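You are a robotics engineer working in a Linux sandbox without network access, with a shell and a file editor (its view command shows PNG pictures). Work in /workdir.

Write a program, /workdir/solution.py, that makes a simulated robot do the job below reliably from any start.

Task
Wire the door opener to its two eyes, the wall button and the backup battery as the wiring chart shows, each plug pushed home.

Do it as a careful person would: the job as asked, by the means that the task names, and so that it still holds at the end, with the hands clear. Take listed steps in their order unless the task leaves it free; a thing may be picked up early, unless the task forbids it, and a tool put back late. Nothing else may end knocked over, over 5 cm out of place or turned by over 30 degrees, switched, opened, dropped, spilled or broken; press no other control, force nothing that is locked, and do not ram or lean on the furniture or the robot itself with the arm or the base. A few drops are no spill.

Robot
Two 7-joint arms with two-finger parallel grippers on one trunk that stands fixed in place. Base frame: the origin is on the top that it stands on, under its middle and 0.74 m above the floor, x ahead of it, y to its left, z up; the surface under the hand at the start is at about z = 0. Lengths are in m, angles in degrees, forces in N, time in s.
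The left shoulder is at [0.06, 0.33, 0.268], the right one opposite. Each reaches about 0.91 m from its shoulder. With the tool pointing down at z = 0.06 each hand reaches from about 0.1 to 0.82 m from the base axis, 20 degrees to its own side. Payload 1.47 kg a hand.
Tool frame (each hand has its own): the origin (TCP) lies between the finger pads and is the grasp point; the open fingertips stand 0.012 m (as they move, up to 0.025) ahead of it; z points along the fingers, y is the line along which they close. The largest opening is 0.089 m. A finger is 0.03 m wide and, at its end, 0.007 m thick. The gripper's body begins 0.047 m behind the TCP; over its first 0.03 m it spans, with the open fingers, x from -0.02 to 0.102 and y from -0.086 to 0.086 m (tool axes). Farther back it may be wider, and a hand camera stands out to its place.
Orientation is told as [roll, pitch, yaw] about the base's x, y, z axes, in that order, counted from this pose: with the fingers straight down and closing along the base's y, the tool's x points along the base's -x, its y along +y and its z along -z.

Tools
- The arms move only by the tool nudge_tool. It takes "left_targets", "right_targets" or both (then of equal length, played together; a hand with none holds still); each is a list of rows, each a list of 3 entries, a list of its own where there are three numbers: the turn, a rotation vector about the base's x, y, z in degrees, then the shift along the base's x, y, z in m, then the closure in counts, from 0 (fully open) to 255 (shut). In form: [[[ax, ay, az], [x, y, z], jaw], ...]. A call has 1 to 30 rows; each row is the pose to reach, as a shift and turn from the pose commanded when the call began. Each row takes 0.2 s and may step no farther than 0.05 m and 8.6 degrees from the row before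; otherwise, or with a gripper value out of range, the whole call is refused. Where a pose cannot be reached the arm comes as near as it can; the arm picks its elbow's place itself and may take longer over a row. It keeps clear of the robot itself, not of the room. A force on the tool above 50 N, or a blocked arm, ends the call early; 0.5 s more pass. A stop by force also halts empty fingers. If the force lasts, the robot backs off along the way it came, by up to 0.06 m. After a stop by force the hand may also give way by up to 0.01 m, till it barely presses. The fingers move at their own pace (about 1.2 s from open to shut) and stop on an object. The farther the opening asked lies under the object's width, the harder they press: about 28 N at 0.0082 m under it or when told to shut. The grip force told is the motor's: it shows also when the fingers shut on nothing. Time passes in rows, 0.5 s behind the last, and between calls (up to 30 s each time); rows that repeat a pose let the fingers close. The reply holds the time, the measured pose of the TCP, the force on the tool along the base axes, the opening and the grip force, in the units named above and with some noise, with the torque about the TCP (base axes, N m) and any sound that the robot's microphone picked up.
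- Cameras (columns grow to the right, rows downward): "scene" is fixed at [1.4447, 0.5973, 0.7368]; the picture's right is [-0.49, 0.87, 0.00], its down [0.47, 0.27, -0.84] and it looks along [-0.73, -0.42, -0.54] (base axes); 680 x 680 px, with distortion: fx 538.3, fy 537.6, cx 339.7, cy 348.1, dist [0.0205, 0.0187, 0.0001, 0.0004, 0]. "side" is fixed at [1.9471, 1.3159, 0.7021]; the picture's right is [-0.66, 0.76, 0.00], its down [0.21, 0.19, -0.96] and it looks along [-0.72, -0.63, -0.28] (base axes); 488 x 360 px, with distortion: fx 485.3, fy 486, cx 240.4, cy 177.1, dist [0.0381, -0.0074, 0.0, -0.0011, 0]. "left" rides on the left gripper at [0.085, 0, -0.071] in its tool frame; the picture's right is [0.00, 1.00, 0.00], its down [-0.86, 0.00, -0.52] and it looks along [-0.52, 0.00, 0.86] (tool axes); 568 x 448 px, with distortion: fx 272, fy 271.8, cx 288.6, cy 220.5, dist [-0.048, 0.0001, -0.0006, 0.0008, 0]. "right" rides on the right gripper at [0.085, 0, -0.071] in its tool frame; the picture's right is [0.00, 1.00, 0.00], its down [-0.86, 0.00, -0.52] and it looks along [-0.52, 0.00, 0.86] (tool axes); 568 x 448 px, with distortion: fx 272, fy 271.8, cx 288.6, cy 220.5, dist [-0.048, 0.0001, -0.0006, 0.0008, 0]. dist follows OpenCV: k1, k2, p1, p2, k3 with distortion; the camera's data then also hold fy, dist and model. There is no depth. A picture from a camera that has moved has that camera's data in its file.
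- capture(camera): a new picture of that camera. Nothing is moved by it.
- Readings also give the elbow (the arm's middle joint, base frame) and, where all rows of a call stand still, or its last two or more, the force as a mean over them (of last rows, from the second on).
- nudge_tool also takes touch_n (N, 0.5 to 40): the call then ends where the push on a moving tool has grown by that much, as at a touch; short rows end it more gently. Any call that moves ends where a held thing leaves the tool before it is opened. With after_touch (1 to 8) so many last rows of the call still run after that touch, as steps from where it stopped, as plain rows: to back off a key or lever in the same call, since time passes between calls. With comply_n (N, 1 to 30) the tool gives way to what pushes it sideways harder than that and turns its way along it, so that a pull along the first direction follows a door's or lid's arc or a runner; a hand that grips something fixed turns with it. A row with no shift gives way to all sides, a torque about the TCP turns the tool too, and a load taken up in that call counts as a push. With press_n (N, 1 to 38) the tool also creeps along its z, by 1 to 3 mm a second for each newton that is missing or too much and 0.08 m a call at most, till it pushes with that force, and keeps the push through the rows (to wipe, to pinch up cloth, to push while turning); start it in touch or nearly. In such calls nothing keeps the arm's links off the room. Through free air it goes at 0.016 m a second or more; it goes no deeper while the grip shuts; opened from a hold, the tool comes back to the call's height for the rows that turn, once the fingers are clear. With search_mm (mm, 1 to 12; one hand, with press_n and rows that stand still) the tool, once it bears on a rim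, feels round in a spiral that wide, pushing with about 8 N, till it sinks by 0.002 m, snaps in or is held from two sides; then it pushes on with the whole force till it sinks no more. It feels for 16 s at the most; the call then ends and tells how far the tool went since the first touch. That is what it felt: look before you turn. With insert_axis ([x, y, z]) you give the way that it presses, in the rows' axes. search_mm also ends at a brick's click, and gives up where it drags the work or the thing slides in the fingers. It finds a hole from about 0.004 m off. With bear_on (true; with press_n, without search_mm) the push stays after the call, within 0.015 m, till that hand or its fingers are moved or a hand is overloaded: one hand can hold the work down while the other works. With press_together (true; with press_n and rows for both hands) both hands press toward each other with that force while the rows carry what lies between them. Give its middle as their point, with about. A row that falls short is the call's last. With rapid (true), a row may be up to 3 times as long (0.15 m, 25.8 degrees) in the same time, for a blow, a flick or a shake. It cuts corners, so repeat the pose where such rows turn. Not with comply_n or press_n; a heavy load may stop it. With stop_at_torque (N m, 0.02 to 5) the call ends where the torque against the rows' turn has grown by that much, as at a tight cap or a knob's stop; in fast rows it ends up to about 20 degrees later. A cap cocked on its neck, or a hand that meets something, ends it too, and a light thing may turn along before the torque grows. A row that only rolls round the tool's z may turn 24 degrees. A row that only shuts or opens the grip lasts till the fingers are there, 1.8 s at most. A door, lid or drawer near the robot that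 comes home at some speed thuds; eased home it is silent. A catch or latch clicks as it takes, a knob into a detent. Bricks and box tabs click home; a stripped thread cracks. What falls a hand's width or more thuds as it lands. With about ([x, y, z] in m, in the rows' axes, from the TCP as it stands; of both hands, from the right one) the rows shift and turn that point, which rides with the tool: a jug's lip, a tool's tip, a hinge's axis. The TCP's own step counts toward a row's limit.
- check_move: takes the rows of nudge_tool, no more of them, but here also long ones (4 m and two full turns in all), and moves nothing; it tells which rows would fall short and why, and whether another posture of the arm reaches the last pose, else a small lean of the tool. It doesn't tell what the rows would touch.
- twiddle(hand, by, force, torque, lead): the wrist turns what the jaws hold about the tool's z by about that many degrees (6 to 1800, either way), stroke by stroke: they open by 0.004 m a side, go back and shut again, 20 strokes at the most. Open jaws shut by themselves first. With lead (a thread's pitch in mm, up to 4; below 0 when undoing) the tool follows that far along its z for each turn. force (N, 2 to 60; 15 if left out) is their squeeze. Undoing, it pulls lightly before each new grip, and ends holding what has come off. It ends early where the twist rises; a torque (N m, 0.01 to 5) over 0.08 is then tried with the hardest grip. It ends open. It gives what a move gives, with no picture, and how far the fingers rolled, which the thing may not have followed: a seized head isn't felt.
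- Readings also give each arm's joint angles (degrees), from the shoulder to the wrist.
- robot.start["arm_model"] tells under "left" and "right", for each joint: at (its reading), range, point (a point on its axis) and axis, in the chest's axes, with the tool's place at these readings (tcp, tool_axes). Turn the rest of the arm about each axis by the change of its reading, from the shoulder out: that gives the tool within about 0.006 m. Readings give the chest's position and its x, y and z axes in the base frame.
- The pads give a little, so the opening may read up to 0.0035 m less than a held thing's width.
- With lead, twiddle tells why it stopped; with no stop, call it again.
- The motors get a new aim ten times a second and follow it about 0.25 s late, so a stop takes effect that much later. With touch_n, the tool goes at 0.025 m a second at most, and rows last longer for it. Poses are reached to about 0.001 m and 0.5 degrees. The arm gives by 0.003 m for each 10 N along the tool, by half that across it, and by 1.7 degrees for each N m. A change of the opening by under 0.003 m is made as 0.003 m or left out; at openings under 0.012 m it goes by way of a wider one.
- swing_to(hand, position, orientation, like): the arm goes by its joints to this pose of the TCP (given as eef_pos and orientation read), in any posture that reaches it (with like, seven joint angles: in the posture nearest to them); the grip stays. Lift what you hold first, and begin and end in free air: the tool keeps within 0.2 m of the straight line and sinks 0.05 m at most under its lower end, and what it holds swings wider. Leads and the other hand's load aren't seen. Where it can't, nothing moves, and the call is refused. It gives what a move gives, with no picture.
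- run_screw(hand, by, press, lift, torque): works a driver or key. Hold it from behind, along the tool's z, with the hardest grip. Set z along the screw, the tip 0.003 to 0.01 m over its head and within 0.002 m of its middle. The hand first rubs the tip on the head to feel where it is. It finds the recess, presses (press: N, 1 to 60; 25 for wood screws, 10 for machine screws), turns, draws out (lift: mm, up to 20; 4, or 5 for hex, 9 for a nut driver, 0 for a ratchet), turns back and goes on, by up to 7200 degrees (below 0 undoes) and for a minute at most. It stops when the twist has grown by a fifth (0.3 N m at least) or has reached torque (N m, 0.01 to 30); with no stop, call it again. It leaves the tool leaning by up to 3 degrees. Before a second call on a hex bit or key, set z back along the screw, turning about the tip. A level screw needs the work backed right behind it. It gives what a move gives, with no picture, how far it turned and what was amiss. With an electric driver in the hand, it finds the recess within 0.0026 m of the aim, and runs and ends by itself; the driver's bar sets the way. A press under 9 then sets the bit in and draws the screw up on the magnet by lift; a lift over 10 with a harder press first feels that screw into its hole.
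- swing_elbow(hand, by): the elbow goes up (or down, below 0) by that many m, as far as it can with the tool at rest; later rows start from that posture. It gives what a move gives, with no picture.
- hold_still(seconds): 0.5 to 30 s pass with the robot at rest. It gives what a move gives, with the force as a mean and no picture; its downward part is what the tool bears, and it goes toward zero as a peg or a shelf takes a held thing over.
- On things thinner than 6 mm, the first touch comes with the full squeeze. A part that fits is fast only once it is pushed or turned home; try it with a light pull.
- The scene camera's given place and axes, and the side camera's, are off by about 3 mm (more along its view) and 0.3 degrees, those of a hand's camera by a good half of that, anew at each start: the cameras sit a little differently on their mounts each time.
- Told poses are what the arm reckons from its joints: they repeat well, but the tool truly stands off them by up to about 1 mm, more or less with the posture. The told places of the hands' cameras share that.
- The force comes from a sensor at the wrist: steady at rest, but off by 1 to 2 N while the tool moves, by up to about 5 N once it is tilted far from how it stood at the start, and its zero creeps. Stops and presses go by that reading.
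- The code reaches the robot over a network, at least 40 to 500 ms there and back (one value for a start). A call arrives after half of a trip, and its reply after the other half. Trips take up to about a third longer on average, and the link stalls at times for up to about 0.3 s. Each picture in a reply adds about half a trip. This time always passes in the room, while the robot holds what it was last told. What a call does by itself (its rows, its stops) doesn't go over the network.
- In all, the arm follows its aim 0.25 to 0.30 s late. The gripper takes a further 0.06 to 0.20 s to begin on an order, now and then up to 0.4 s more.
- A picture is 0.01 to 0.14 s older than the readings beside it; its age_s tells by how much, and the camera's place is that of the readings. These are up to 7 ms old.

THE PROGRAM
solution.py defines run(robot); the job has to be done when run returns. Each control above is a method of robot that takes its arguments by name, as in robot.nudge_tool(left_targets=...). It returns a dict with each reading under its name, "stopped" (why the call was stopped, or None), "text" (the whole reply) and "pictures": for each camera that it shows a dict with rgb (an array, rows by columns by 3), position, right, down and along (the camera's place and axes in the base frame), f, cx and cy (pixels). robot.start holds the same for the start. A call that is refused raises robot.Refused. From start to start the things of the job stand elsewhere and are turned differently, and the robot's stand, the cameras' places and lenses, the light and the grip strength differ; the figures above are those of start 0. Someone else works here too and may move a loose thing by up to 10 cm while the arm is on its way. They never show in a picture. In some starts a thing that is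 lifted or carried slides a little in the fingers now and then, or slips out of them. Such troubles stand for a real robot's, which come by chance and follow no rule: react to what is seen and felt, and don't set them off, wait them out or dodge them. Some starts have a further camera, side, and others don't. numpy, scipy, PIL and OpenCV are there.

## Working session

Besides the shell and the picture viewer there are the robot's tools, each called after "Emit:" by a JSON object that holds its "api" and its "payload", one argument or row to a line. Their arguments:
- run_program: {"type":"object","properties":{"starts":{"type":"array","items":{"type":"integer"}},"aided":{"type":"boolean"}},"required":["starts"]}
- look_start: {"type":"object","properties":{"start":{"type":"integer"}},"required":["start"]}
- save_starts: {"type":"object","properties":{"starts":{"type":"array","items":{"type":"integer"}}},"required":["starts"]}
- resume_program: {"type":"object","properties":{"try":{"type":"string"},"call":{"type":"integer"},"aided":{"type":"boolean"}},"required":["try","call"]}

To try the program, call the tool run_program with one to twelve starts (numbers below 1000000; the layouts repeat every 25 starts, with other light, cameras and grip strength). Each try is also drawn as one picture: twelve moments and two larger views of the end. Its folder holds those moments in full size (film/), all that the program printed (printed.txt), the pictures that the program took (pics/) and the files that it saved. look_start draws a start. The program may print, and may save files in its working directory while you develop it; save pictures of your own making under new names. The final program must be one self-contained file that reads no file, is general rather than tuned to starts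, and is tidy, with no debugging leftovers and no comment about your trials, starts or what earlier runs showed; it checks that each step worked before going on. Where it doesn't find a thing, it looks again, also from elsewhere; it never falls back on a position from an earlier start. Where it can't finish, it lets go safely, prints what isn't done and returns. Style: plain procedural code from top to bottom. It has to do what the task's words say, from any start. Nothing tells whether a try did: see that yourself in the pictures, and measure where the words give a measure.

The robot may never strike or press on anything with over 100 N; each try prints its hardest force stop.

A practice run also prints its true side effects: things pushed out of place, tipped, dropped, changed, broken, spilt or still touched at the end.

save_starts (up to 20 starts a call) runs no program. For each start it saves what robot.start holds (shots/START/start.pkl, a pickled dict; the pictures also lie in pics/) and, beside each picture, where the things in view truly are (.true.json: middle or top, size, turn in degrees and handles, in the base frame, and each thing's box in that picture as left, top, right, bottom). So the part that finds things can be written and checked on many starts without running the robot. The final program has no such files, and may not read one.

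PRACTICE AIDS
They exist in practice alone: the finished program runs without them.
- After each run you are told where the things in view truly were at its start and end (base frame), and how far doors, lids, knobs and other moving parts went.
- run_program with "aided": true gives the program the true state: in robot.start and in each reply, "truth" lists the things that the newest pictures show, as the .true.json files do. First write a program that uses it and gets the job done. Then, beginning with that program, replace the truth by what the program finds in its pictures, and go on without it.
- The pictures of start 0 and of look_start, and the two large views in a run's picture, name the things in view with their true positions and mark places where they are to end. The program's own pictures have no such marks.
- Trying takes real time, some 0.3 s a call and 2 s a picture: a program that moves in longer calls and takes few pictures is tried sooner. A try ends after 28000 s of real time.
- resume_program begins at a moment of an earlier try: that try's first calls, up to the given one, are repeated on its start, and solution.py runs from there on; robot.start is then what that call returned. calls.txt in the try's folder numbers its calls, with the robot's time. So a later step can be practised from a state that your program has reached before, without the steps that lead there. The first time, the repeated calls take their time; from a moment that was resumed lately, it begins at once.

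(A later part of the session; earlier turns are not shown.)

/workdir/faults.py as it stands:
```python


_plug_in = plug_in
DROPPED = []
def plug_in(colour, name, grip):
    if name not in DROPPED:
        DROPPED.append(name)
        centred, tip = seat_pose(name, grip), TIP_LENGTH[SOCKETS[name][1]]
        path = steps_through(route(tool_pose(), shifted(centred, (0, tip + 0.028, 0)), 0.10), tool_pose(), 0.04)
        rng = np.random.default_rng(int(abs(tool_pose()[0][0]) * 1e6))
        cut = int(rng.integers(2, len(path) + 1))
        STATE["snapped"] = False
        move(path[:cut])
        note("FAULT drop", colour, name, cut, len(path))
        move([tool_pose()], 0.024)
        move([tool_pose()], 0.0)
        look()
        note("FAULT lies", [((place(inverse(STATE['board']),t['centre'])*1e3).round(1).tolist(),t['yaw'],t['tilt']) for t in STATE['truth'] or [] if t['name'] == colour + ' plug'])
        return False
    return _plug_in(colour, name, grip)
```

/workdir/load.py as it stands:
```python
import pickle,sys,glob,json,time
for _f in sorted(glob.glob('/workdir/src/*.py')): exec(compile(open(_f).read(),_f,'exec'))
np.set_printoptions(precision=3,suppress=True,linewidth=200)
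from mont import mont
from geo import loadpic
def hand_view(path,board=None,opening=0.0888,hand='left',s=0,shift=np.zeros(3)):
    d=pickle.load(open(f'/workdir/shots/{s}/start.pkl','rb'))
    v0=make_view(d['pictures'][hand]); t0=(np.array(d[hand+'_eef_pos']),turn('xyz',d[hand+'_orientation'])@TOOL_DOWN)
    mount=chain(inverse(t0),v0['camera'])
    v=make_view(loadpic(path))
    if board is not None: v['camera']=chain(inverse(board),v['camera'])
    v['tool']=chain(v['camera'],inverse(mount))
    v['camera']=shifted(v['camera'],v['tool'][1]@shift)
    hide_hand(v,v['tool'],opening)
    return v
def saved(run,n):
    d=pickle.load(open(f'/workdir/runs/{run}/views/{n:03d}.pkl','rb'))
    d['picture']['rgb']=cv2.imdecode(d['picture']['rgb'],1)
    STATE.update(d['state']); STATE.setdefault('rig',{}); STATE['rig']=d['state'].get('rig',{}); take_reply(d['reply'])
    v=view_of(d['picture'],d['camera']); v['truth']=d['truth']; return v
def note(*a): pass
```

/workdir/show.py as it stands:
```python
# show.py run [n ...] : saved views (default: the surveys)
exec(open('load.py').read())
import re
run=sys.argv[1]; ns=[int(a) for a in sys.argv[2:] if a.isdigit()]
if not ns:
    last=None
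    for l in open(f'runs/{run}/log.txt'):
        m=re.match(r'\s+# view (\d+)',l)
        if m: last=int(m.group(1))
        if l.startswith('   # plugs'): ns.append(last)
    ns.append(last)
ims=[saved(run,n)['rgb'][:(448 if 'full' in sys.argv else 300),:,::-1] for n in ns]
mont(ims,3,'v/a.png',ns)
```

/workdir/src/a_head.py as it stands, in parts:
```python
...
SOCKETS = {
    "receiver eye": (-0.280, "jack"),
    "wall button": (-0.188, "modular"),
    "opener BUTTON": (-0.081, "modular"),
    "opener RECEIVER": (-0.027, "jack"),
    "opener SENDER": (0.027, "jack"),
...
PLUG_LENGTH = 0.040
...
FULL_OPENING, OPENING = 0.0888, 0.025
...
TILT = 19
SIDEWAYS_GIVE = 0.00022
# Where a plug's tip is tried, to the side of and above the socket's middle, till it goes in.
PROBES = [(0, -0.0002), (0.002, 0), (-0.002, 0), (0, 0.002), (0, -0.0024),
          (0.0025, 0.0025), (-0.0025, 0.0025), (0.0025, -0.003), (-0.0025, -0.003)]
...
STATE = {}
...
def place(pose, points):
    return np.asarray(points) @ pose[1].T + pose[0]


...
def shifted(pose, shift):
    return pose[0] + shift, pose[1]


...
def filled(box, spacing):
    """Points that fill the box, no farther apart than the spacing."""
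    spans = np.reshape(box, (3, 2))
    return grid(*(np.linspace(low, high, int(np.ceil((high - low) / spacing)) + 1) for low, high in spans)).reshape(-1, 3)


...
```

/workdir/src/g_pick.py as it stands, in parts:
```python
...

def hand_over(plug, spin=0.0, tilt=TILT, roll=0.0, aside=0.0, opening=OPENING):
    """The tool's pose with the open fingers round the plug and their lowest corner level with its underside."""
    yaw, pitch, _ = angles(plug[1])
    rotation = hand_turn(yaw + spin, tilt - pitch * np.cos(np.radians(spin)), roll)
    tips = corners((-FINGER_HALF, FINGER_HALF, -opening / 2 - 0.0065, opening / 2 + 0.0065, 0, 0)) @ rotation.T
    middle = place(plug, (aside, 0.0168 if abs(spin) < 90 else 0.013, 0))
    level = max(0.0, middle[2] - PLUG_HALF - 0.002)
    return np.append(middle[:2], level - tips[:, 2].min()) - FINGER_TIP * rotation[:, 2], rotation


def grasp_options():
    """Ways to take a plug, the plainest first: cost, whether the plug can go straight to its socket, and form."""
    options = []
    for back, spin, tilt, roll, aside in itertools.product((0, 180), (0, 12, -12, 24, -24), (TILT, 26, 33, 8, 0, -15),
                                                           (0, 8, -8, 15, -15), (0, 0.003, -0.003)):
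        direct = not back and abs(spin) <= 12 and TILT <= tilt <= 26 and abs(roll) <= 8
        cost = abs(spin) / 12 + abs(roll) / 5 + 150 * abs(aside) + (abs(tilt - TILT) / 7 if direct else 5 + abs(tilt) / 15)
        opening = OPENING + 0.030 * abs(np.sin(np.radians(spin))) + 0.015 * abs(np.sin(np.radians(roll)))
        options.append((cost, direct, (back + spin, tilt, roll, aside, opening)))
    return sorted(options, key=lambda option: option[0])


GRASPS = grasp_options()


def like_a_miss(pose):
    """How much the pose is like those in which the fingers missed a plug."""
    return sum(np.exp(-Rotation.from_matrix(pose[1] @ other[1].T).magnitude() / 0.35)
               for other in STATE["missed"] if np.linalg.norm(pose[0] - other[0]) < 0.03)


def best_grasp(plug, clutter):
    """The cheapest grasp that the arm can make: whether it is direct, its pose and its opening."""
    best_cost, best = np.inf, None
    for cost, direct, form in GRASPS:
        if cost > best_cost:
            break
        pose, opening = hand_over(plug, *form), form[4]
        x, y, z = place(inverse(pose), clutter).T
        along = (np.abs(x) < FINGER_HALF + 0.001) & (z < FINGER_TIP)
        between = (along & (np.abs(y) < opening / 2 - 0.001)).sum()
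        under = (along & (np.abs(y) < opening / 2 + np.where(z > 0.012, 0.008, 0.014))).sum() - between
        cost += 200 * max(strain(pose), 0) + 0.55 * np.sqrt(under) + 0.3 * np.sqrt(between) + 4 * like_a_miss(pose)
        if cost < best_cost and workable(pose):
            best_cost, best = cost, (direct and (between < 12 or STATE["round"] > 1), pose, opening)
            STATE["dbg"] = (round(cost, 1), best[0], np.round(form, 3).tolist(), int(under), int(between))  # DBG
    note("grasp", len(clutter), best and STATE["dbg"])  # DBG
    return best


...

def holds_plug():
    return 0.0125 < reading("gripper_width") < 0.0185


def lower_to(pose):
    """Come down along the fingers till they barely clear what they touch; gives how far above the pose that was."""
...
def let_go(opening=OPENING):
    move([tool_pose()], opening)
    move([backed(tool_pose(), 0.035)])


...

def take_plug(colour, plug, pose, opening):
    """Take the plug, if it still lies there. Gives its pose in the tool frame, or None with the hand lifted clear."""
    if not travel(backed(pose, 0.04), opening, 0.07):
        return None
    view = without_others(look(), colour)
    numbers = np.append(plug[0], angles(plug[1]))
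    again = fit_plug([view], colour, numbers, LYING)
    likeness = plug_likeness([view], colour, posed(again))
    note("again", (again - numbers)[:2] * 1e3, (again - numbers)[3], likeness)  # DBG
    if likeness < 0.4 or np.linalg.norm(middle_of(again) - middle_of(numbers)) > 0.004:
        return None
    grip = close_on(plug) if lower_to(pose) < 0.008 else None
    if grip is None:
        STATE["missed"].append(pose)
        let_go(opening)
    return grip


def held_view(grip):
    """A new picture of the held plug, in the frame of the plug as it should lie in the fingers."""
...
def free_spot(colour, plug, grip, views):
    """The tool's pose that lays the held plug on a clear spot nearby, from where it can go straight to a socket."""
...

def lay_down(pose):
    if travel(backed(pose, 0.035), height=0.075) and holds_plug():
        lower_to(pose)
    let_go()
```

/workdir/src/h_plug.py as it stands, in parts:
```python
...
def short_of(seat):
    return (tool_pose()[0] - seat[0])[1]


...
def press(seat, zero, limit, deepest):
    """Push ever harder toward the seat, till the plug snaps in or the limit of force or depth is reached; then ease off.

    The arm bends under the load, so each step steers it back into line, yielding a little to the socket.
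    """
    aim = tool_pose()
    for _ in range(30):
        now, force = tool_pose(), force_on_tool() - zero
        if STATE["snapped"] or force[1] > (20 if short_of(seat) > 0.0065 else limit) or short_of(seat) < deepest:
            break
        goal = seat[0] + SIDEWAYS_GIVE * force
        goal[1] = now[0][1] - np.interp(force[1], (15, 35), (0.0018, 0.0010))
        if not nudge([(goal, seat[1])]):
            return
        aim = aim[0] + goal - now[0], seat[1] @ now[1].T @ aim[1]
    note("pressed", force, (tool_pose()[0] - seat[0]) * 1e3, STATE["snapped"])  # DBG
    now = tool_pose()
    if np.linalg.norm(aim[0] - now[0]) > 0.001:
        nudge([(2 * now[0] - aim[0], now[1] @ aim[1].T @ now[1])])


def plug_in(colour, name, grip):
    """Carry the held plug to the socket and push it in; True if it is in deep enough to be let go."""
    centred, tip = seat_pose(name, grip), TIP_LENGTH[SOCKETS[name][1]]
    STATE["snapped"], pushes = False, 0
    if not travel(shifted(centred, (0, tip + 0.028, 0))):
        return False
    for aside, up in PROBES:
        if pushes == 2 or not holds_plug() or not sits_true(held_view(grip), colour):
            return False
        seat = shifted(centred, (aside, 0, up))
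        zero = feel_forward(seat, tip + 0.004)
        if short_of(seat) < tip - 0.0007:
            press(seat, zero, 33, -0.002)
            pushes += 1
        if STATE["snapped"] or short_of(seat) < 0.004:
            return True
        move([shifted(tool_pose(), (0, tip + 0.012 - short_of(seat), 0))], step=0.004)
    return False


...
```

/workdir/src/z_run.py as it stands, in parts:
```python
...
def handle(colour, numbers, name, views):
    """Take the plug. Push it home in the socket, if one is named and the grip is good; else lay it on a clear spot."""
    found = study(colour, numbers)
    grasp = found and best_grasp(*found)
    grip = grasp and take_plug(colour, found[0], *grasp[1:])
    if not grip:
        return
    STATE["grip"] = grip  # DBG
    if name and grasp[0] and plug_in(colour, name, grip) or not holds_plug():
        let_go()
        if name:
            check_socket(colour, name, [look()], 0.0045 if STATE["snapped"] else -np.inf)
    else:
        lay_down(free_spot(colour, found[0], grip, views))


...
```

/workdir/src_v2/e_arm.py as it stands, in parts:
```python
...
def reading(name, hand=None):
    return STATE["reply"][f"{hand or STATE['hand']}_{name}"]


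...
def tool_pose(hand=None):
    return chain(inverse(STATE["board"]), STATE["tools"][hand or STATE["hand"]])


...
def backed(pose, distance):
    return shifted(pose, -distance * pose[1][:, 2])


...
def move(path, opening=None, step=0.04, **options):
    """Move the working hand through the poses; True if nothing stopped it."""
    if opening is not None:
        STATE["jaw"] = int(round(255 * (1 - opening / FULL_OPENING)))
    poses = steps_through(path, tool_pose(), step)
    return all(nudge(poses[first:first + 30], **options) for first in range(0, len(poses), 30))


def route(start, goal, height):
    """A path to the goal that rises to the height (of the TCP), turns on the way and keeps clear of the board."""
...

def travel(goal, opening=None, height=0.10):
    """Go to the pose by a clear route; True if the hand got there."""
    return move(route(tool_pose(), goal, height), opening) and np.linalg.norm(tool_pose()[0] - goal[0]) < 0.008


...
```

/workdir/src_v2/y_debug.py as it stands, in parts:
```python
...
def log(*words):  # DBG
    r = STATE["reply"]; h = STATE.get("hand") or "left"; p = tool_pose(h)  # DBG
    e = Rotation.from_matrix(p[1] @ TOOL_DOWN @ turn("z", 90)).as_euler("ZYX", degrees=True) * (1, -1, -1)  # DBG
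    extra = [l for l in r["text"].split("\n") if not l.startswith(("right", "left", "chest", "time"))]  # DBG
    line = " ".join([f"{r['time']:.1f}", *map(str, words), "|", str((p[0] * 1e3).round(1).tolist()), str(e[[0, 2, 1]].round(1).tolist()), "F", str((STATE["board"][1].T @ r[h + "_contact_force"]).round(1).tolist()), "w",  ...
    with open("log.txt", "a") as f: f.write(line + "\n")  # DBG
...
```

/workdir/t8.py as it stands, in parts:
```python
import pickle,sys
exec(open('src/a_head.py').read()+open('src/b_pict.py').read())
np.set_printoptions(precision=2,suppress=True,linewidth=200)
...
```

```bash
cd /workdir && grep -n "# view\|# plugs\|FAULT drop\|passed its limit" runs/018_start7/log.txt | awk '/# view/{v=$4} /# plugs|FAULT|limit/{print v, $3,$4}' | tail -22 | tr '\n' ';'
```

```text
108 FAULT drop;112 plugs green;119 plugs green;127 plugs orange;131 FAULT drop;135 plugs orange;139 {'left_targets': 9};141 plugs orange;145 FAULT drop;152 plugs orange;160 plugs orange;167 plugs orange;177 plugs orange;188 plugs orange;193 plugs orange;198 plugs orange;206 plugs orange;211 plugs orange;217 plugs orange;226 plugs orange;232 plugs orange;238 plugs orange;
```

```bash
cd /workdir && python show.py 018_start7 135 138 141 152 160 167 177 188 238
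```

```text
(no output)
```

View /workdir/v/a.png

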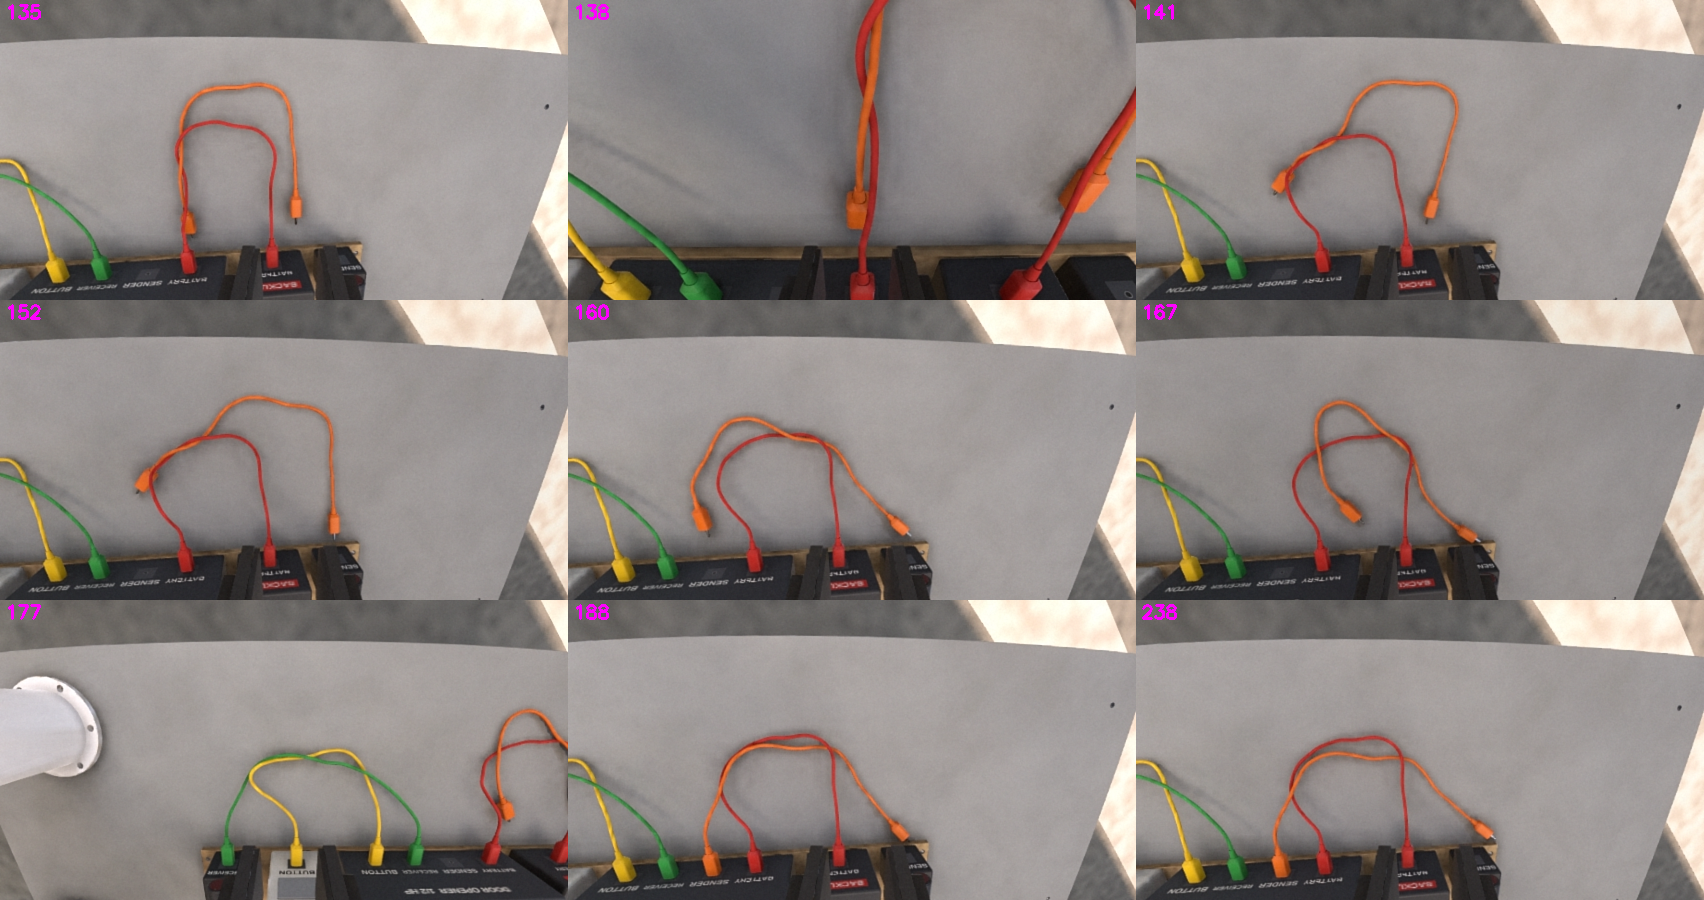

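```bash
cd /workdir && cat > stat.py <<'E'
import glob,re,numpy as np,collections
costs=[];peak=[];stall=[]
for f in sorted(glob.glob('runs/01[3-8]_*/log.txt')):
    L=open(f).read().split('\n')
    for i,l in enumerate(L):
        m=re.match(r'\s+# grasp \d+ \(np.float64\(([\d.]+)\)',l)
        if m and '018' not in f: costs.append((float(m.group(1)),f[5:-8]))
        m=re.match(r'\s+# pressed \[(.*?)\] \[(.*?)\] (\w+)',l)
        if m:
            rows=[];j=i-1
            while '# bears' not in L[j]:
                q=re.search(r'\| \[(.*?)\].* F \[(.*?)\]',L[j]); 
                if q: rows.append((eval(q.group(1)),eval(q.group(2))))
                j-=1
            if not rows: continue
            rows=rows[::-1]; short=eval(m.group(2))[1]; seat=rows[-1][0][1]-short
            x=rows[-1][0][0]; kind='barrel' if 60<x<215 else 'modular' if -215<x<-60 else 'jack'
            if m.group(3)=='True' and len(rows)>1: peak.append((kind,rows[-2][0][1]-seat,rows[-2][1][1]))
            else: stall.append((f[5:-8],kind,round(x),round(short,1),np.round(eval(m.group(1))).tolist(),m.group(3)))
print(sorted(costs)[::-1][:14])
for k in('jack','barrel','modular'):
    a=np.array([p[1:] for p in peak if p[0]==k]); print(k,len(a),np.percentile(a[:,0],[0,10,50,90,100]).round(1),np.percentile(a[:,1],[0,10,50,90,100]).round(1))
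for s in stall: print(s)
E
mv stat.py stats1.py; python stats1.py
```

```text
[(24.2, '014_start5'), (20.7, '014_start5'), (15.6, '014_start5'), (15.4, '014_start5'), (15.2, '014_start5'), (14.9, '014_start5'), (14.2, '014_start5'), (13.4, '017_start111'), (12.8, '013_start13'), (12.0, '015_start11'), (11.6, '017_start105'), (10.0, '017_start110'), (8.3, '017_start111'), (8.1, '015_start10')]
jack 162 [0.6 1.5 3.1 4.1 5.3] [ 8.4  9.5 14.7 21.6 30.9]
barrel 82 [0.4 1.5 2.9 4.2 5.1] [ 8.5  9.  13.6 21.2 22.9]
modular 82 [0.5 1.1 2.9 3.9 4.8] [ 8.5  9.4 13.  17.9 21.1]
('014_start4', 'modular', -81, -2.1, [1.0, 43.0, -5.0], 'False')
('014_start4', 'jack', -280, -3.7, [4.0, 44.0, 0.0], 'False')
('017_start105', 'modular', -81, 11.9, [-1.0, 23.0, 0.0], 'False')
('017_start105', 'modular', -79, 11.9, [-5.0, 21.0, 0.0], 'False')
('017_start106', 'jack', 273, 7.0, [-0.0, 20.0, 5.0], 'False')
('017_start106', 'jack', 272, 7.4, [8.0, 20.0, 3.0], 'False')
('018_start7', 'jack', 28, 8.0, [2.0, 22.0, -1.0], 'False')
('018_start7', 'jack', 28, 7.1, [-4.0, 20.0, -3.0], 'False')
```

```bash
cd /workdir && python - <<'E'
def sub(f,a,b,n=1):
    s=open(f).read(); assert s.count(a)==n,(f,a,s.count(a)); open(f,'w').write(s.replace(a,b))
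g='src/g_pick.py'
sub(g,'''aside=0.0, opening=OPENING):
    """The tool's''','''aside=0.0, behind=0.0, opening=OPENING):
    """The tool's''')
sub(g,'''    middle = place(plug, (aside, 0.0168 if abs(spin) < 90 else 0.013, 0))''','''    middle = place(plug, (aside, behind + (0.0168 if abs(spin) < 90 else 0.013), 0))''')
s=open(g).read()
a=s.index('def grasp_options'); b=s.index('GRASPS = ')
s=s[:a]+'''def grasp_options():
    """Ways to take a plug, the plainest first, as (cost, kind, form).

    From a "direct" grasp the plug can go straight to its socket. One by the "body" or, as a
    last resort, by the "cable" only serves to lay it down again where it is easier to take.
    """
    options = []
    for (kind, back, behind, extra), spin, tilt, roll, aside in itertools.product(
            (("body", 0, 0.0, 5), ("body", 180, 0.0, 5), ("cable", 0, 0.040, 10)), (0, 12, -12, 24, -24),
            (TILT, 26, 33, 8, 0, -15), (0, 8, -8, 15, -15), (0, 0.003, -0.003)):
        cost = abs(spin) / 12 + abs(roll) / 5 + 150 * abs(aside)
        opening = OPENING + 0.030 * abs(np.sin(np.radians(spin))) + 0.015 * abs(np.sin(np.radians(roll)))
        form = (back + spin, tilt, roll, aside, behind, opening)
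        if not back and not behind and abs(spin) <= 12 and TILT <= tilt <= 26 and abs(roll) <= 8:
            options.append((cost + abs(tilt - TILT) / 7, "direct", form))
        else:
            options.append((cost + extra + abs(tilt) / 15, kind, form))
    return sorted(options, key=lambda option: option[0])


'''+s[b:]
open(g,'w').write(s)
sub(g,'''can make: whether it is direct, its pose and its opening."""''','''can make, as (kind, pose, opening), or None."""''')
sub(g,'''    for cost, direct, form in GRASPS:''','''    for cost, kind, form in GRASPS:''')
sub(g,'''form[4]
''','''form[-1]
''')
sub(g,'''            best_cost, best = cost, (direct and (between < 12 or STATE["round"] > 1), pose, opening)
''','''            crowded = kind == "direct" and between >= 12 and STATE["round"] == 1
            best_cost, best = cost, ("body" if crowded else kind, pose, opening)
''')
sub(g,'''def holds_plug():
    return 0.0125 < reading("gripper_width") < 0.0185
''','''def holds_plug():
    return (0.0015 if STATE["by cable"] else 0.0125) < reading("gripper_width") < 0.0185
''')
sub(g,'''def take_plug(colour, plug, pose, opening):
    """Take the plug, if it still lies there. Gives its pose in the tool frame, or None with the hand lifted clear."""
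''','''def draw_out(plug):
    """Slide the held plug out from under any plug that is home, so that it can be lifted."""
    body = place(plug, filled((-0.008, 0.008, -0.014, PLUG_LENGTH, 0, 0), 0.004))
    under = [y for x, y, _ in body if any(abs(x - SOCKETS[name][0]) < 0.012 for name in STATE["home"])]
    if under and min(under) < 0.045:
        move([shifted(tool_pose(), (0, 0.048 - min(under), 0.003))], touch_n=SNAG_FORCE)


def take_plug(colour, plug, kind, pose, opening):
    """Take the plug, if it still lies there. Gives its pose in the tool frame, or None with the hand lifted clear."""
    STATE["by cable"] = kind == "cable"
''')
sub(g,'''        STATE["missed"].append(pose)
        let_go(opening)
    return grip
''','''        STATE["missed"].append(pose)
        let_go(opening)
    else:
        draw_out(plug)
    return grip
''')
s=open(g).read()
a=s.index('def lay_down')
s=s[:a]+'''def lay_down(pose, taken):
    """Lay the held plug down at the pose, or back where it was taken if its lead snags on the way."""
    if not travel(backed(pose, 0.035), height=0.075, touch_n=SNAG_FORCE):
        STATE["missed"].append(taken)
        pose = taken
    if holds_plug():
        lower_to(pose)
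    let_go()
'''
open(g,'w').write(s)
sub('src/e_arm.py','''def travel(goal, opening=None, height=0.10):
    """Go to the pose by a clear route; True if the hand got there."""
    return move(route(tool_pose(), goal, height), opening) and np.linalg.norm(tool_pose()[0] - goal[0]) < 0.008
''','''def travel(goal, opening=None, height=0.10, **options):
    """Go to the pose by a clear route; True if the hand got there."""
    unstopped = move(route(tool_pose(), goal, height), opening, **options)
    return unstopped and np.linalg.norm(tool_pose()[0] - goal[0]) < 0.008
''')
sub('src/h_plug.py','''    if not travel(shifted(centred, (0, tip + 0.028, 0))):''','''    if not travel(shifted(centred, (0, tip + 0.028, 0)), touch_n=SNAG_FORCE):''')
sub('src/h_plug.py','''short_of(seat) > 0.0065''','''short_of(seat) > 0.0082''')
sub('src/a_head.py','''SIDEWAYS_GIVE = 0.00022
''','''SIDEWAYS_GIVE = 0.00022
SNAG_FORCE = 12
''')
z='src/z_run.py'
sub(z,'''take_plug(colour, found[0], *grasp[1:])''','''take_plug(colour, found[0], *grasp)''')
sub(z,'''    if name and grasp[0] and plug_in''','''    if name and grasp[0] == "direct" and plug_in''')
sub(z,'''free_spot(colour, found[0], grip, views))''','''free_spot(colour, found[0], grip, views), grasp[1])''')
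E
sed -i 's/        move(path\[:cut\])/        move(path[:cut], touch_n=SNAG_FORCE)/' faults.py
./build.sh && cat faults.py >> solution.py; grep -n "hand_over(" src/*.py | cut -c1-150
```

```text
1247 solution.py
src/g_pick.py:5:def hand_over(plug, spin=0.0, tilt=TILT, roll=0.0, aside=0.0, behind=0.0, opening=OPENING):
src/g_pick.py:50:        pose, opening = hand_over(plug, *form), form[-1]
src/g_pick.py:210:        if workable(hand_over(posed(spot)), -0.004) and workable(pose):
src/h_plug.py:88:    seat = seat_pose(name, chain(inverse(shifted(hand_over(lying), (0, 0.0274, -0.0063))), lying))
src/z_run.py:55:    merits = [abs(SOCKETS[name][0] - partner[0]) - 5 * max(0, strain(hand_over(posed(numbers))))
```

Emit:
{"api": "run_program", "payload": {
  "starts": [7,13,5,6,11,18],
  "aided": true
}}

```text
start 7: the program ran to its end; ended at 662 s after 530 calls; force stops 0; side effects: none; picture: runs/019_start7/film.png
truly, at the start (base frame, m): orange lead middle [0.795, 0.348, 0.003]; orange plug middle [0.794, 0.221, 0.008], turned 149.0 degrees; orange plug middle [0.683, 0.287, 0.008], turned 149.0 degrees; red lead middle [0.57, 0.361, 0.004]; red plug middle [0.608, 0.241, 0.008], turned 166.0 degrees; red plug middle [0.482, 0.271, 0.008], turned 166.0 degrees; yellow lead middle [0.476, 0.327, 0.003]; yellow plug middle [0.541, 0.218, 0.008], turned 180.0 degrees; yellow plug middle [0.411, 0.218, 0.008], turned -180.0 degrees; green lead middle [0.215, 0.364, 0.003]; green plug middle [0.327, 0.303, 0.008], turned -150.0 degrees; green plug middle [0.215, 0.237, 0.008], turned -150.0 degrees
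truly, at the end (base frame, m): orange lead middle [0.719, 0.259, 0.031]; orange plug middle [0.845, 0.168, 0.05], turned -179.0 degrees; orange plug middle [0.593, 0.167, 0.051], turned -180.0 degrees; red lead middle [0.7, 0.275, 0.024]; red plug middle [0.754, 0.17, 0.05], turned 180.0 degrees; red plug middle [0.647, 0.171, 0.05], turned -180.0 degrees; yellow lead middle [0.431, 0.273, 0.024]; yellow plug middle [0.485, 0.168, 0.05], turned 180.0 degrees; yellow plug middle [0.378, 0.168, 0.05], turned -180.0 degrees; green lead middle [0.413, 0.259, 0.032]; green plug middle [0.539, 0.167, 0.05], turned -180.0 degrees; green plug middle [0.286, 0.168, 0.05], turned 180.0 degrees
All eight plugs are home.

start 13: the program ran to its end; ended at 821 s after 641 calls; force stops 0; side effects: none; picture: runs/019_start13/film.png
truly, at the start (base frame, m): orange lead middle [0.683, -0.104, 0.003]; orange plug middle [0.591, -0.192, 0.008], turned 103.0 degrees; orange plug middle [0.562, -0.065, 0.008], turned 103.0 degrees; red lead middle [0.595, -0.032, 0.004]; red plug middle [0.565, -0.154, 0.008], turned 135.0 degrees; red plug middle [0.473, -0.062, 0.008], turned 135.0 degrees; yellow lead middle [0.484, 0.127, 0.003]; yellow plug middle [0.472, 0.001, 0.008], turned 144.0 degrees; yellow plug middle [0.367, 0.078, 0.008], turned 144.0 degrees; green lead middle [0.231, 0.279, 0.003]; green plug middle [0.27, 0.158, 0.008], turned 167.0 degrees; green plug middle [0.143, 0.186, 0.008], turned 167.0 degrees
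truly, at the end (base frame, m): orange lead middle [0.587, -0.125, 0.025]; orange plug middle [0.616, -0.28, 0.05], turned 135.0 degrees; orange plug middle [0.437, -0.101, 0.05], turned 135.0 degrees; red lead middle [0.551, -0.101, 0.029]; red plug middle [0.553, -0.213, 0.05], turned 135.0 degrees; red plug middle [0.477, -0.136, 0.05], turned 137.0 degrees; yellow lead middle [0.399, 0.088, 0.023]; yellow plug middle [0.362, -0.024, 0.05], turned 134.0 degrees; yellow plug middle [0.286, 0.052, 0.05], turned 136.0 degrees; green lead middle [0.375, 0.091, 0.032]; green plug middle [0.399, -0.062, 0.05], turned 136.0 degrees; green plug middle [0.22, 0.116, 0.05], turned 135.0 degrees
All eight plugs are home.

start 5: the program ran to its end; ended at 1128 s after 738 calls; force stops 2, the hardest at 62 N; side effects: none; picture: runs/019_start5/film.png
truly, at the start (base frame, m): orange lead middle [0.794, 0.385, 0.004]; orange plug middle [0.797, 0.255, 0.008], turned 152.0 degrees; orange plug middle [0.684, 0.322, 0.008], turned 150.0 degrees; red lead middle [0.655, 0.378, 0.004]; red plug middle [0.716, 0.268, 0.008], turned 176.0 degrees; red plug middle [0.585, 0.273, 0.008], turned 178.0 degrees; yellow lead middle [0.593, 0.333, 0.003]; yellow plug middle [0.615, 0.208, 0.008], turned 159.0 degrees; yellow plug middle [0.494, 0.254, 0.008], turned 159.0 degrees; green lead middle [0.29, 0.393, 0.003]; green plug middle [0.356, 0.284, 0.008], turned -180.0 degrees; green plug middle [0.226, 0.283, 0.008], turned -180.0 degrees
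truly, at the end (base frame, m): orange lead middle [0.72, 0.258, 0.029]; orange plug middle [0.846, 0.167, 0.05], turned -180.0 degrees; orange plug middle [0.593, 0.167, 0.05], turned 180.0 degrees; red lead middle [0.674, 0.264, 0.075]; red plug middle [0.753, 0.17, 0.05], turned -177.0 degrees; red plug middle [0.646, 0.171, 0.049], turned -179.0 degrees; yellow lead middle [0.412, 0.265, 0.028]; yellow plug middle [0.485, 0.168, 0.05], turned 180.0 degrees; yellow plug middle [0.377, 0.168, 0.05], turned -180.0 degrees; green lead middle [0.411, 0.259, 0.029]; green plug middle [0.539, 0.167, 0.05], turned -180.0 degrees; green plug middle [0.286, 0.168, 0.05], turned 180.0 degrees
All eight plugs are home.

start 6: the program ran to its end; ended at 743 s after 539 calls; force stops 0; side effects: none; picture: runs/019_start6/film.png
truly, at the start (base frame, m): orange lead middle [0.814, 0.362, 0.003]; orange plug middle [0.921, 0.292, 0.008], turned -154.0 degrees; orange plug middle [0.804, 0.235, 0.008], turned -154.0 degrees; red lead middle [0.557, 0.387, 0.004]; red plug middle [0.596, 0.268, 0.008], turned 167.0 degrees; red plug middle [0.469, 0.297, 0.008], turned 167.0 degrees; yellow lead middle [0.464, 0.327, 0.003]; yellow plug middle [0.539, 0.224, 0.008], turned -175.0 degrees; yellow plug middle [0.409, 0.212, 0.008], turned -175.0 degrees; green lead middle [0.308, 0.411, 0.002]; green plug middle [0.361, 0.296, 0.008], turned 174.0 degrees; green plug middle [0.232, 0.31, 0.008], turned 174.0 degrees
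truly, at the end (base frame, m): orange lead middle [0.72, 0.259, 0.032]; orange plug middle [0.846, 0.167, 0.05], turned 180.0 degrees; orange plug middle [0.593, 0.167, 0.05], turned 180.0 degrees; red lead middle [0.701, 0.274, 0.023]; red plug middle [0.754, 0.17, 0.049], turned 180.0 degrees; red plug middle [0.647, 0.17, 0.05], turned 180.0 degrees; yellow lead middle [0.432, 0.273, 0.024]; yellow plug middle [0.485, 0.168, 0.05], turned 180.0 degrees; yellow plug middle [0.378, 0.168, 0.05], turned 180.0 degrees; green lead middle [0.413, 0.259, 0.033]; green plug middle [0.539, 0.167, 0.05], turned -180.0 degrees; green plug middle [0.286, 0.168, 0.05], turned 179.0 degrees
All eight plugs are home.

start 11: the program ran to its end; ended at 709 s after 560 calls; force stops 0; side effects: none; picture: runs/019_start11/film.png
truly, at the start (base frame, m): orange lead middle [0.707, 0.394, 0.004]; orange plug middle [0.782, 0.292, 0.008], turned -174.0 degrees; orange plug middle [0.653, 0.278, 0.008], turned -174.0 degrees; red lead middle [0.678, 0.336, 0.003]; red plug middle [0.735, 0.224, 0.008], turned 176.0 degrees; red plug middle [0.605, 0.234, 0.008], turned 176.0 degrees; yellow lead middle [0.458, 0.35, 0.003]; yellow plug middle [0.535, 0.249, 0.008], turned -173.0 degrees; yellow plug middle [0.406, 0.234, 0.008], turned -173.0 degrees; green lead middle [0.238, 0.353, 0.003]; green plug middle [0.346, 0.287, 0.008], turned -152.0 degrees; green plug middle [0.231, 0.226, 0.008], turned -152.0 degrees
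truly, at the end (base frame, m): orange lead middle [0.72, 0.258, 0.028]; orange plug middle [0.846, 0.167, 0.05], turned -180.0 degrees; orange plug middle [0.593, 0.167, 0.05], turned -180.0 degrees; red lead middle [0.7, 0.274, 0.024]; red plug middle [0.754, 0.17, 0.05], turned 180.0 degrees; red plug middle [0.647, 0.17, 0.05], turned -180.0 degrees; yellow lead middle [0.431, 0.273, 0.024]; yellow plug middle [0.485, 0.168, 0.05], turned 180.0 degrees; yellow plug middle [0.377, 0.168, 0.05], turned -179.0 degrees; green lead middle [0.413, 0.259, 0.033]; green plug middle [0.539, 0.167, 0.05], turned -180.0 degrees; green plug middle [0.286, 0.167, 0.05], turned -180.0 degrees
All eight plugs are home.

start 18: the program ran to its end; ended at 765 s after 566 calls; force stops 0; side effects: none; picture: runs/019_start18/film.png
truly, at the start (base frame, m): orange lead middle [0.839, 0.392, 0.003]; orange plug middle [0.911, 0.287, 0.008], turned -176.0 degrees; orange plug middle [0.781, 0.278, 0.008], turned -176.0 degrees; red lead middle [0.686, 0.33, 0.003]; red plug middle [0.736, 0.214, 0.008], turned 172.0 degrees; red plug middle [0.607, 0.232, 0.008], turned 172.0 degrees; yellow lead middle [0.486, 0.332, 0.003]; yellow plug middle [0.53, 0.212, 0.008], turned 170.0 degrees; yellow plug middle [0.402, 0.236, 0.008], turned 170.0 degrees; green lead middle [0.27, 0.378, 0.003]; green plug middle [0.359, 0.287, 0.008], turned -166.0 degrees; green plug middle [0.233, 0.256, 0.008], turned -166.0 degrees
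truly, at the end (base frame, m): orange lead middle [0.72, 0.26, 0.032]; orange plug middle [0.846, 0.168, 0.05], turned 180.0 degrees; orange plug middle [0.593, 0.168, 0.05], turned 180.0 degrees; red lead middle [0.701, 0.274, 0.023]; red plug middle [0.754, 0.17, 0.05], turned 180.0 degrees; red plug middle [0.647, 0.17, 0.049], turned -180.0 degrees; yellow lead middle [0.406, 0.264, 0.029]; yellow plug middle [0.485, 0.168, 0.05], turned 180.0 degrees; yellow plug middle [0.377, 0.168, 0.05], turned -180.0 degrees; green lead middle [0.41, 0.258, 0.028]; green plug middle [0.539, 0.167, 0.05], turned -180.0 degrees; green plug middle [0.286, 0.167, 0.05], turned 180.0 degrees
All eight plugs are home.
```

```bash
cd /workdir && ./sm 019; ./lg 019_start5 | grep -n "# plugs\|# grasp\|# spot\|# blocker\|FAULT drop\|passed its\|left the tool\|# pressed\|blocked\|touch_n': 12.*stopped" | cut -c1-165 | sed 's/, 0.0075//g; s/, -\?0.0\(001\)\?, -\?0.0\(001\)\?\]/]/g'
```

```text
019_start11 snaps=8 aims=8 touches=22 spots=3 studies=19 looks=19 refused=0 other= 2 heard: thud  | All eight plugs are home.
019_start13 snaps=8 aims=8 touches=29 spots=6 studies=23 looks=23 refused=0 other= 1 heard: thud  | All eight plugs are home.
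019_start18 snaps=8 aims=8 touches=22 spots=3 studies=19 looks=19 refused=0 other= 3 heard: thud  | All eight plugs are home.
019_start5 snaps=8 aims=8 touches=34 spots=9 studies=25 looks=27 refused=0 other= 5 heard: thud  | All eight plugs are home.
019_start6 snaps=8 aims=8 touches=20 spots=2 studies=18 looks=18 refused=0 other= 3 heard: thud  | All eight plugs are home.
019_start7 snaps=8 aims=8 touches=20 spots=2 studies=18 looks=18 refused=0 other= 3 heard: thud  | All eight plugs are home.
10:   # plugs red [0.1484, 0.0979, -3.0297] [0.0176, 0.1023, -1.9016]
11:   # blocker yellow [0.0443, 0.0395, -19.2616]
16:   # grasp 536 ((0.0), 'direct', [0.0, 19.0, 0.0, 0.0, 0.0, 0.025], 0, 0)
24:   # spot [-0.024, 0.05, 0.0] [0.0349]
34:   # plugs red [0.1488, 0.0981, -2.4821] [0.0187, 0.1042, -1.1137]
35:   # blocker orange [0.1115, 0.1557, -29.5873]
40:   # grasp 970 ((0.0), 'direct', [0.0, 19.0, 0.0, 0.0, 0.0, 0.025], 0, 0)
48:   # spot [0.104, 0.194, 20.0] [0.0314]
59:   # plugs red [0.1487, 0.0983, -2.7806] [0.0188, 0.1026, -3.4014]
64:   # grasp 130 ((0.0), 'direct', [0.0, 19.0, 0.0, 0.0, 0.0, 0.025], 0, 0)
73:   # FAULT drop red backup battery 2 6
82:   # plugs red [0.1517, 0.0914, 0.0906] [0.0178, 0.1028, -6.1961]
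87:   # grasp 144 ((0.0), 'direct', [0.0, 19.0, 0.0, 0.0, 0.0, 0.025], 0, 0)
116:   # pressed [1.8927, 15.0009, 0.3] [0.3629, 0.3789, 0.0999] True
123:   # plugs red [0.0168, 0.0994, -20.2638]
124:   # blocker orange [0.0811, 0.1753, -27.448]
129:   # grasp 2061 ((7.3), 'direct', [0.0, 19.0, 0.0, 0.003, 0.0, 0.025], 156, 0)
137:   # spot [0.12, 0.098, 0.0] [0.0345]
147:   # plugs red [0.0172, 0.0992, -20.5207]
152:   # grasp 2193 ((7.4), 'body', [-12.0, 19.0, 0.0, -0.003, 0.0, 0.031], 0, 399)
160:   # spot [0.048, 0.058, 0.0] [0.0361]
170:   # plugs red [0.0461, 0.0546, -6.8951]
175:   # grasp 2880 ((7.9), 'body', [0.0, 19.0, 0.0, 0.0, 0.0, 0.025], 0, 696)
183:   # spot [0.0, 0.066, 0.0] [0.0368]
193:   # plugs red [-0.005, 0.0627, -20.2234]
198:   # grasp 1542 ((7.1), 'body', [0.0, 19.0, 0.0, 0.0, 0.0, 0.025], 0, 554)
206:   # spot [0.048, 0.05, 0.0] [0.0358]
216:   # plugs yellow [-0.0749, 0.0869, -10.0534] [0.0267, 0.0123, -24.2559]
217:   # blocker green [-0.2099, 0.1162, 0.3319]
222:   # grasp 101 ((0.0), 'direct', [0.0, 19.0, 0.0, 0.0, 0.0, 0.025], 0, 0)
230:   # spot [-0.224, 0.098, 0.0] [0.0352]
240:   # plugs yellow [-0.0751, 0.0866, -9.4118] [0.0268, 0.0119, -23.811]
245:   # grasp 170 ((0.0), 'direct', [0.0, 19.0, 0.0, 0.0, 0.0, 0.025], 0, 0)
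254:   # FAULT drop yellow wall button 2 7
263:   # plugs yellow [-0.0914, 0.0674, -24.2925] [0.0274, 0.0124, -22.8771]
268:   # grasp 180 ((0.0), 'direct', [0.0, 19.0, 0.0, 0.0, 0.0, 0.025], 0, 0)
294:   # pressed [1.6904, 19.8008, -0.6] [0.1634, -0.1839, 0.1003] True
301:   # plugs yellow [0.0295, 0.0108, -5.293]
306:   # grasp 1292 ((1.0), 'direct', [0.0, 26.0, 0.0, 0.0, 0.0, 0.025], 0, 0)
315:   # FAULT drop yellow opener BUTTON 3 7
324:   # plugs yellow [0.007, 0.0192, 14.3557]
329:   # grasp 630 ((0.0), 'direct', [0.0, 19.0, 0.0, 0.0, 0.0, 0.025], 0, 0)
358:   # pressed [2.9908, 18.9015, 0.6] [0.0633, -0.3063, 0.3005] True
365:   # plugs red [-0.0963, 0.1389, -76.7717]
370:   # grasp 1493 ((8.8), 'body', [0.0, -15.0, 0.0, 0.0, 0.0, 0.025], 26, 0)
378:   # spot [-0.016, 0.09, 0.0] [0.0342]
388:   # plugs red [-0.0257, 0.0807, -28.6309]
393:   # grasp 230 ((0.0), 'direct', [0.0, 19.0, 0.0, 0.0, 0.0, 0.025], 0, 0)
402:   # FAULT drop red opener BATTERY 4 8
411:   # plugs red [0.0177, 0.0314, -12.4349]
416:   # grasp 129 ((0.0), 'direct', [0.0, 19.0, 0.0, 0.0, 0.0, 0.025], 0, 0)
445:   # pressed [2.9924, 15.7015, -0.4] [0.3634, -0.4129, 0.0005] True
452:   # plugs green [-0.3402, 0.1146, -0.1437] [-0.2259, 0.0975, -0.629]
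457:   # grasp 1010 ((0.0), 'direct', [0.0, 19.0, 0.0, 0.0, 0.0, 0.025], 0, 0)
466:   # FAULT drop green opener RECEIVER 2 10
475:   # plugs green [-0.3403, 0.1148, -0.2168] [-0.2266, 0.0887, -4.4101]
480:   # grasp 1077 ((0.0), 'direct', [0.0, 19.0, 0.0, 0.0, 0.0, 0.025], 0, 0)
506:   # pressed [1.5937, 12.9008, -1.4] [0.2634, -0.1731, 0.0995] True
513:   # plugs green [-0.3237, 0.1164, -69.0164]
518:   # grasp 120 ((2.1), 'direct', [0.0, 19.0, 0.0, 0.0, 0.0, 0.025], 0, 0)
527:   # FAULT drop green receiver eye 6 13
536:   # plugs green [-0.2763, 0.048, -40.6085]
541:   # grasp 113 ((0.0), 'direct', [0.0, 19.0, 0.0, 0.0, 0.0, 0.025], 0, 0)
565:   # pressed [1.6915, 17.4008, 2.1] [0.663, 0.2291, 0.0006] True
572:   # plugs orange [0.1151, 0.0994, 0.3353] [0.2262, 0.09, -10.3524]
577:   # grasp 1019 ((0.0), 'direct', [0.0, 19.0, 0.0, 0.0, 0.0, 0.025], 0, 0)
586:   # FAULT drop orange opener SENDER 5 7
595:   # plugs orange [0.2308, 0.0881, 17.0263] [0.0498, 0.0473, -0.0114]
600:   # grasp 1252 ((0.4), 'direct', [0.0, 19.0, 0.0, 0.003, 0.0, 0.025], 0, 0)
609:   # FAULT drop orange sender eye 5 9
618:   # plugs orange [0.2692, 0.0541, 19.0752] [0.0501, 0.0479, -13.2519]
623:   # grasp 201 ((1.6), 'direct', [0.0, 19.0, 8.0, 0.0, 0.0, 0.027], 0, 0)
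633:   # spot [0.152, 0.05, 0.0] [0.0352]
654:   # plugs orange [0.0615, 0.051, 4.8277] [0.1509, 0.0499, -2.7342]
659:   # grasp 714 ((0.0), 'direct', [0.0, 19.0, 0.0, 0.0, 0.0, 0.025], 0, 0)
689:   # pressed [3.193, 14.3016, 1.3] [0.3565, -0.7262, 0.3389] True
696:   # plugs orange [0.0583, 0.0508, -23.9299]
701:   # grasp 807 ((6.8), 'direct', [12.0, 19.0, 0.0, 0.003, 0.0, 0.031], 0, 320)
734:   # pressed [1.4897, 21.2007, 0.9] [0.4635, 0.709, -0.0997] True
739:1077.8  {n: 8} | [-41.6, 46.3, 122.5] [1.1, 12.5, -2.5] F [7.5, 1.0, -7.0] w 0.0701  stopped in row 4 : the force on the tool passed its limit at 62 N 
742:1081.0  {n: 3} | [-13.3, 52.1, 155.3] [1.0, -0.8, -6.6] F [4.0, 0.9, -11.1] w 0.0847  stopped in row 3 : the force on the tool passed its limit at 56 N 
753:   # plugs green [-0.1101, 0.1407, -132.3802]
760:   # plugs green
```

```bash
cd /workdir && for r in 7 13 6 11 18; do echo == $r; ./lg 019_start$r | grep "cable\|touch_n': 12.*stopped" | cut -c1-165; done; python show.py 019_start5; python - <<'E'
import cv2
a=cv2.imread('/workdir/v/a.png'); print(a.shape)
E
```

```text
== 7
319.6  {n: 5, 'touch_n': 12} | [-48.1, 71.6, 100.1] [6.3, 19.0, 0.2] F [0.2, 0.4, -0.5] w 0.0 stopped in row 3 : the held thing left the tool; the commanded pose is 
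== 13
   # grasp 567 ((18.1), 'cable', [24.0, 8.0, 0.0, 0.0, 0.04, 0.037], 0, 344)
647.8  {n: 5, 'touch_n': 12} | [69.9, 81.8, 62.0] [6.9, 8.0, -0.3] F [-0.4, 0.8, -1.0] w 0.0044 stopped in row 2 : the held thing left the tool; the commanded pose i
   # grasp 929 ((19.2), 'cable', [0.0, 33.0, 0.0, 0.0, 0.04, 0.025], 0, 319)
680.5  {n: 2, 'touch_n': 12} | [69.5, 96.1, 33.1] [7.3, 26.7, -0.1] F [1.1, -4.9, 3.1] w 0.0048 stopped in row 2 : touch
684.0  {n: 5, 'touch_n': 12} | [59.9, 101.2, 70.5] [5.3, 28.5, 0.2] F [1.7, -4.0, -1.1] w 0.0048 stopped in row 3 : touch
== 6
== 11
== 18
(3000, 1704, 3)
```

```bash
cd /workdir && ./lg 019_start5 | sed -n 734,790p | cut -c1-175; grep -n "# view\|# plugs\|passed its" runs/019_start5/log.txt | awk '/# view/{v=$4} /# plugs|limit/{print v, $3,$4}' | tail -9 | tr '\n' ';'; ls runs/019_start5/views | tail -1
```

```text
   # pressed [1.4897, 21.2007, 0.9] [0.4635, 0.709, -0.0997] True
1072.2  {n: 1} | [27.5, 25.1, 72.6] [-0.1, 19.1, 0.1] F [1.4, 2.1, -0.5] w 0.0151
1073.7  {n: 1} | [27.4, 25.1, 72.6] [-0.1, 19.1, 0.1] F [0.4, 1.1, -0.2] w 0.0247
1074.7  {n: 1} | [26.4, 36.1, 104.9] [-0.2, 19.1, -0.0] F [1.0, 1.3, -2.1] w 0.0252
   # stands opener SENDER [0.0269, -0.0006, 0.05, -0.0001, -0.0001, 14.9939] 1.0
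1077.8  {n: 8} | [-41.6, 46.3, 122.5] [1.1, 12.5, -2.5] F [7.5, 1.0, -7.0] w 0.0701  stopped in row 4 : the force on the tool passed its limit at 62 N 
   # stands wall button [-0.1884, -0.001, 0.05, 0.0001, 0.0, -9.0127] 0.99569803
   # stands receiver eye [-0.28, 0.0, 0.05, 0.0, 0.0, -25.0] 0.0
1081.0  {n: 3} | [-13.3, 52.1, 155.3] [1.0, -0.8, -6.6] F [4.0, 0.9, -11.1] w 0.0847  stopped in row 3 : the force on the tool passed its limit at 56 N 
   # stands opener BATTERY [0.0812, -0.0004, 0.05, 0.0, 0.0, 8.7243] 0.8590398
   # stands opener BUTTON [-0.0816, -0.0015, 0.05, 0.0, -0.0, -24.7875] 1.0
   # stands opener RECEIVER [-0.0273, -0.0014, 0.05, 0.0001, -0.0, -15.1054] 1.0
   # stands opener SENDER [0.0274, -0.0005, 0.05, -0.0, -0.0, 11.8036] 0.98695046
1083.9  {n: 7} | [196.4, 51.7, 204.4] [-0.2, 1.3, 6.8] F [0.6, 0.2, -0.3] w 0.0888 
   # stands backup battery [0.1866, -0.001, 0.05, 0.0001, 0.0, 15.1139] 1.0
   # stands sender eye [0.28, -0.0004, 0.05, 0.0, -0.0, 0.1932] 0.9826412
1087.0  {n: 8} | [-39.9, 125.3, 283.4] [0.0, -8.0, 0.2] F [-0.2, 0.2, 0.0] w 0.0247 
1089.5  {n: 6} | [-220.7, 124.3, 285.1] [-0.1, -8.3, -0.0] F [-0.1, 0.3, 0.1] w 0.0247 
1093.4  {n: 12} | [170.2, 128.0, 283.4] [0.4, -7.0, 5.6] F [0.1, -0.1, 0.1] w 0.0247 
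   # plugs green [-0.1101, 0.1407, 0.0075, -132.3802, 0.0, -0.0]
1099.0  {n: 19} | [-48.4, 147.0, 125.7] [-130.4, -0.3, 0.1] F [0.0, 0.0, 0.0] w 0.0295 
1100.9  {n: 3} | [-106.2, 76.9, 125.0] [-129.9, -0.1, -0.2] F [0.2, -0.1, 0.2] w 0.0295 
1103.0  {n: 4} | [-76.0, 112.3, 94.4] [-130.1, 16.0, -0.3] F [-0.1, -0.2, -0.1] w 0.0295 
1108.3  {n: 20} | [-39.8, 124.0, 284.9] [0.1, -7.9, 0.1] F [0.0, -0.1, 0.1] w 0.0247 
1110.9  {n: 6} | [-220.1, 124.7, 285.5] [-0.0, -8.0, 0.3] F [0.2, 0.2, 0.1] w 0.0247 
1114.8  {n: 12} | [170.1, 127.7, 282.0] [0.2, -7.5, 5.6] F [0.1, 0.0, 0.3] w 0.0247 
   # plugs green
1119.2  {n: 12} | [-209.9, 48.6, 202.5] [0.2, -0.4, -0.0] F [0.1, 0.3, -0.2] w 0.0888 
   # stands wall button [-0.1882, 0.0, 0.05, 0.0001, -0.0, 8.1603] 1.0
   # stands receiver eye [-0.2805, -0.0014, 0.05, -0.0, -0.0, -19.9492] 1.0
1122.0  {n: 7} | [0.6, 48.9, 201.3] [-0.4, 0.2, 0.1] F [0.1, 0.1, -0.2] w 0.0888 
   # stands opener BATTERY [0.0804, 0.0013, 0.05, 0.0001, -0.0001, 8.9869] 1.0
   # stands opener BUTTON [-0.0818, -0.0013, 0.05, 0.0001, 0.0, -13.8439] 1.0
   # stands opener RECEIVER [-0.0274, -0.0013, 0.05, 0.0001, 0.0, -10.4194] 1.0
   # stands opener SENDER [0.0273, -0.0005, 0.05, -0.0, -0.0, 18.8966] 0.98789465
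1124.8  {n: 6} | [194.3, 52.0, 200.3] [0.0, 1.1, 5.5] F [0.5, 0.1, 0.3] w 0.0888 
   # stands backup battery [0.1869, -0.0002, 0.05, 0.0001, -0.0, 14.7668] 1.0
   # stands sender eye [0.2805, -0.0008, 0.05, -0.0, -0.0, 0.9014] 0.98631454
1127.8  {n: 7} | [-0.7, 123.7, 285.4] [-0.1, -8.2, 0.3] F [0.1, 0.1, 0.0] w 0.0247 
149 plugs orange;157 plugs orange;165 plugs orange;175 plugs orange;183 plugs orange;189 {'left_targets': 8};190 {'left_targets': 3};195 plugs green;201 plugs green;205.pkl
```

```bash
cd /workdir && python show.py 019_start5 165 175 183 186 187 189 190 191 205 full
```

```text
(no output)
```

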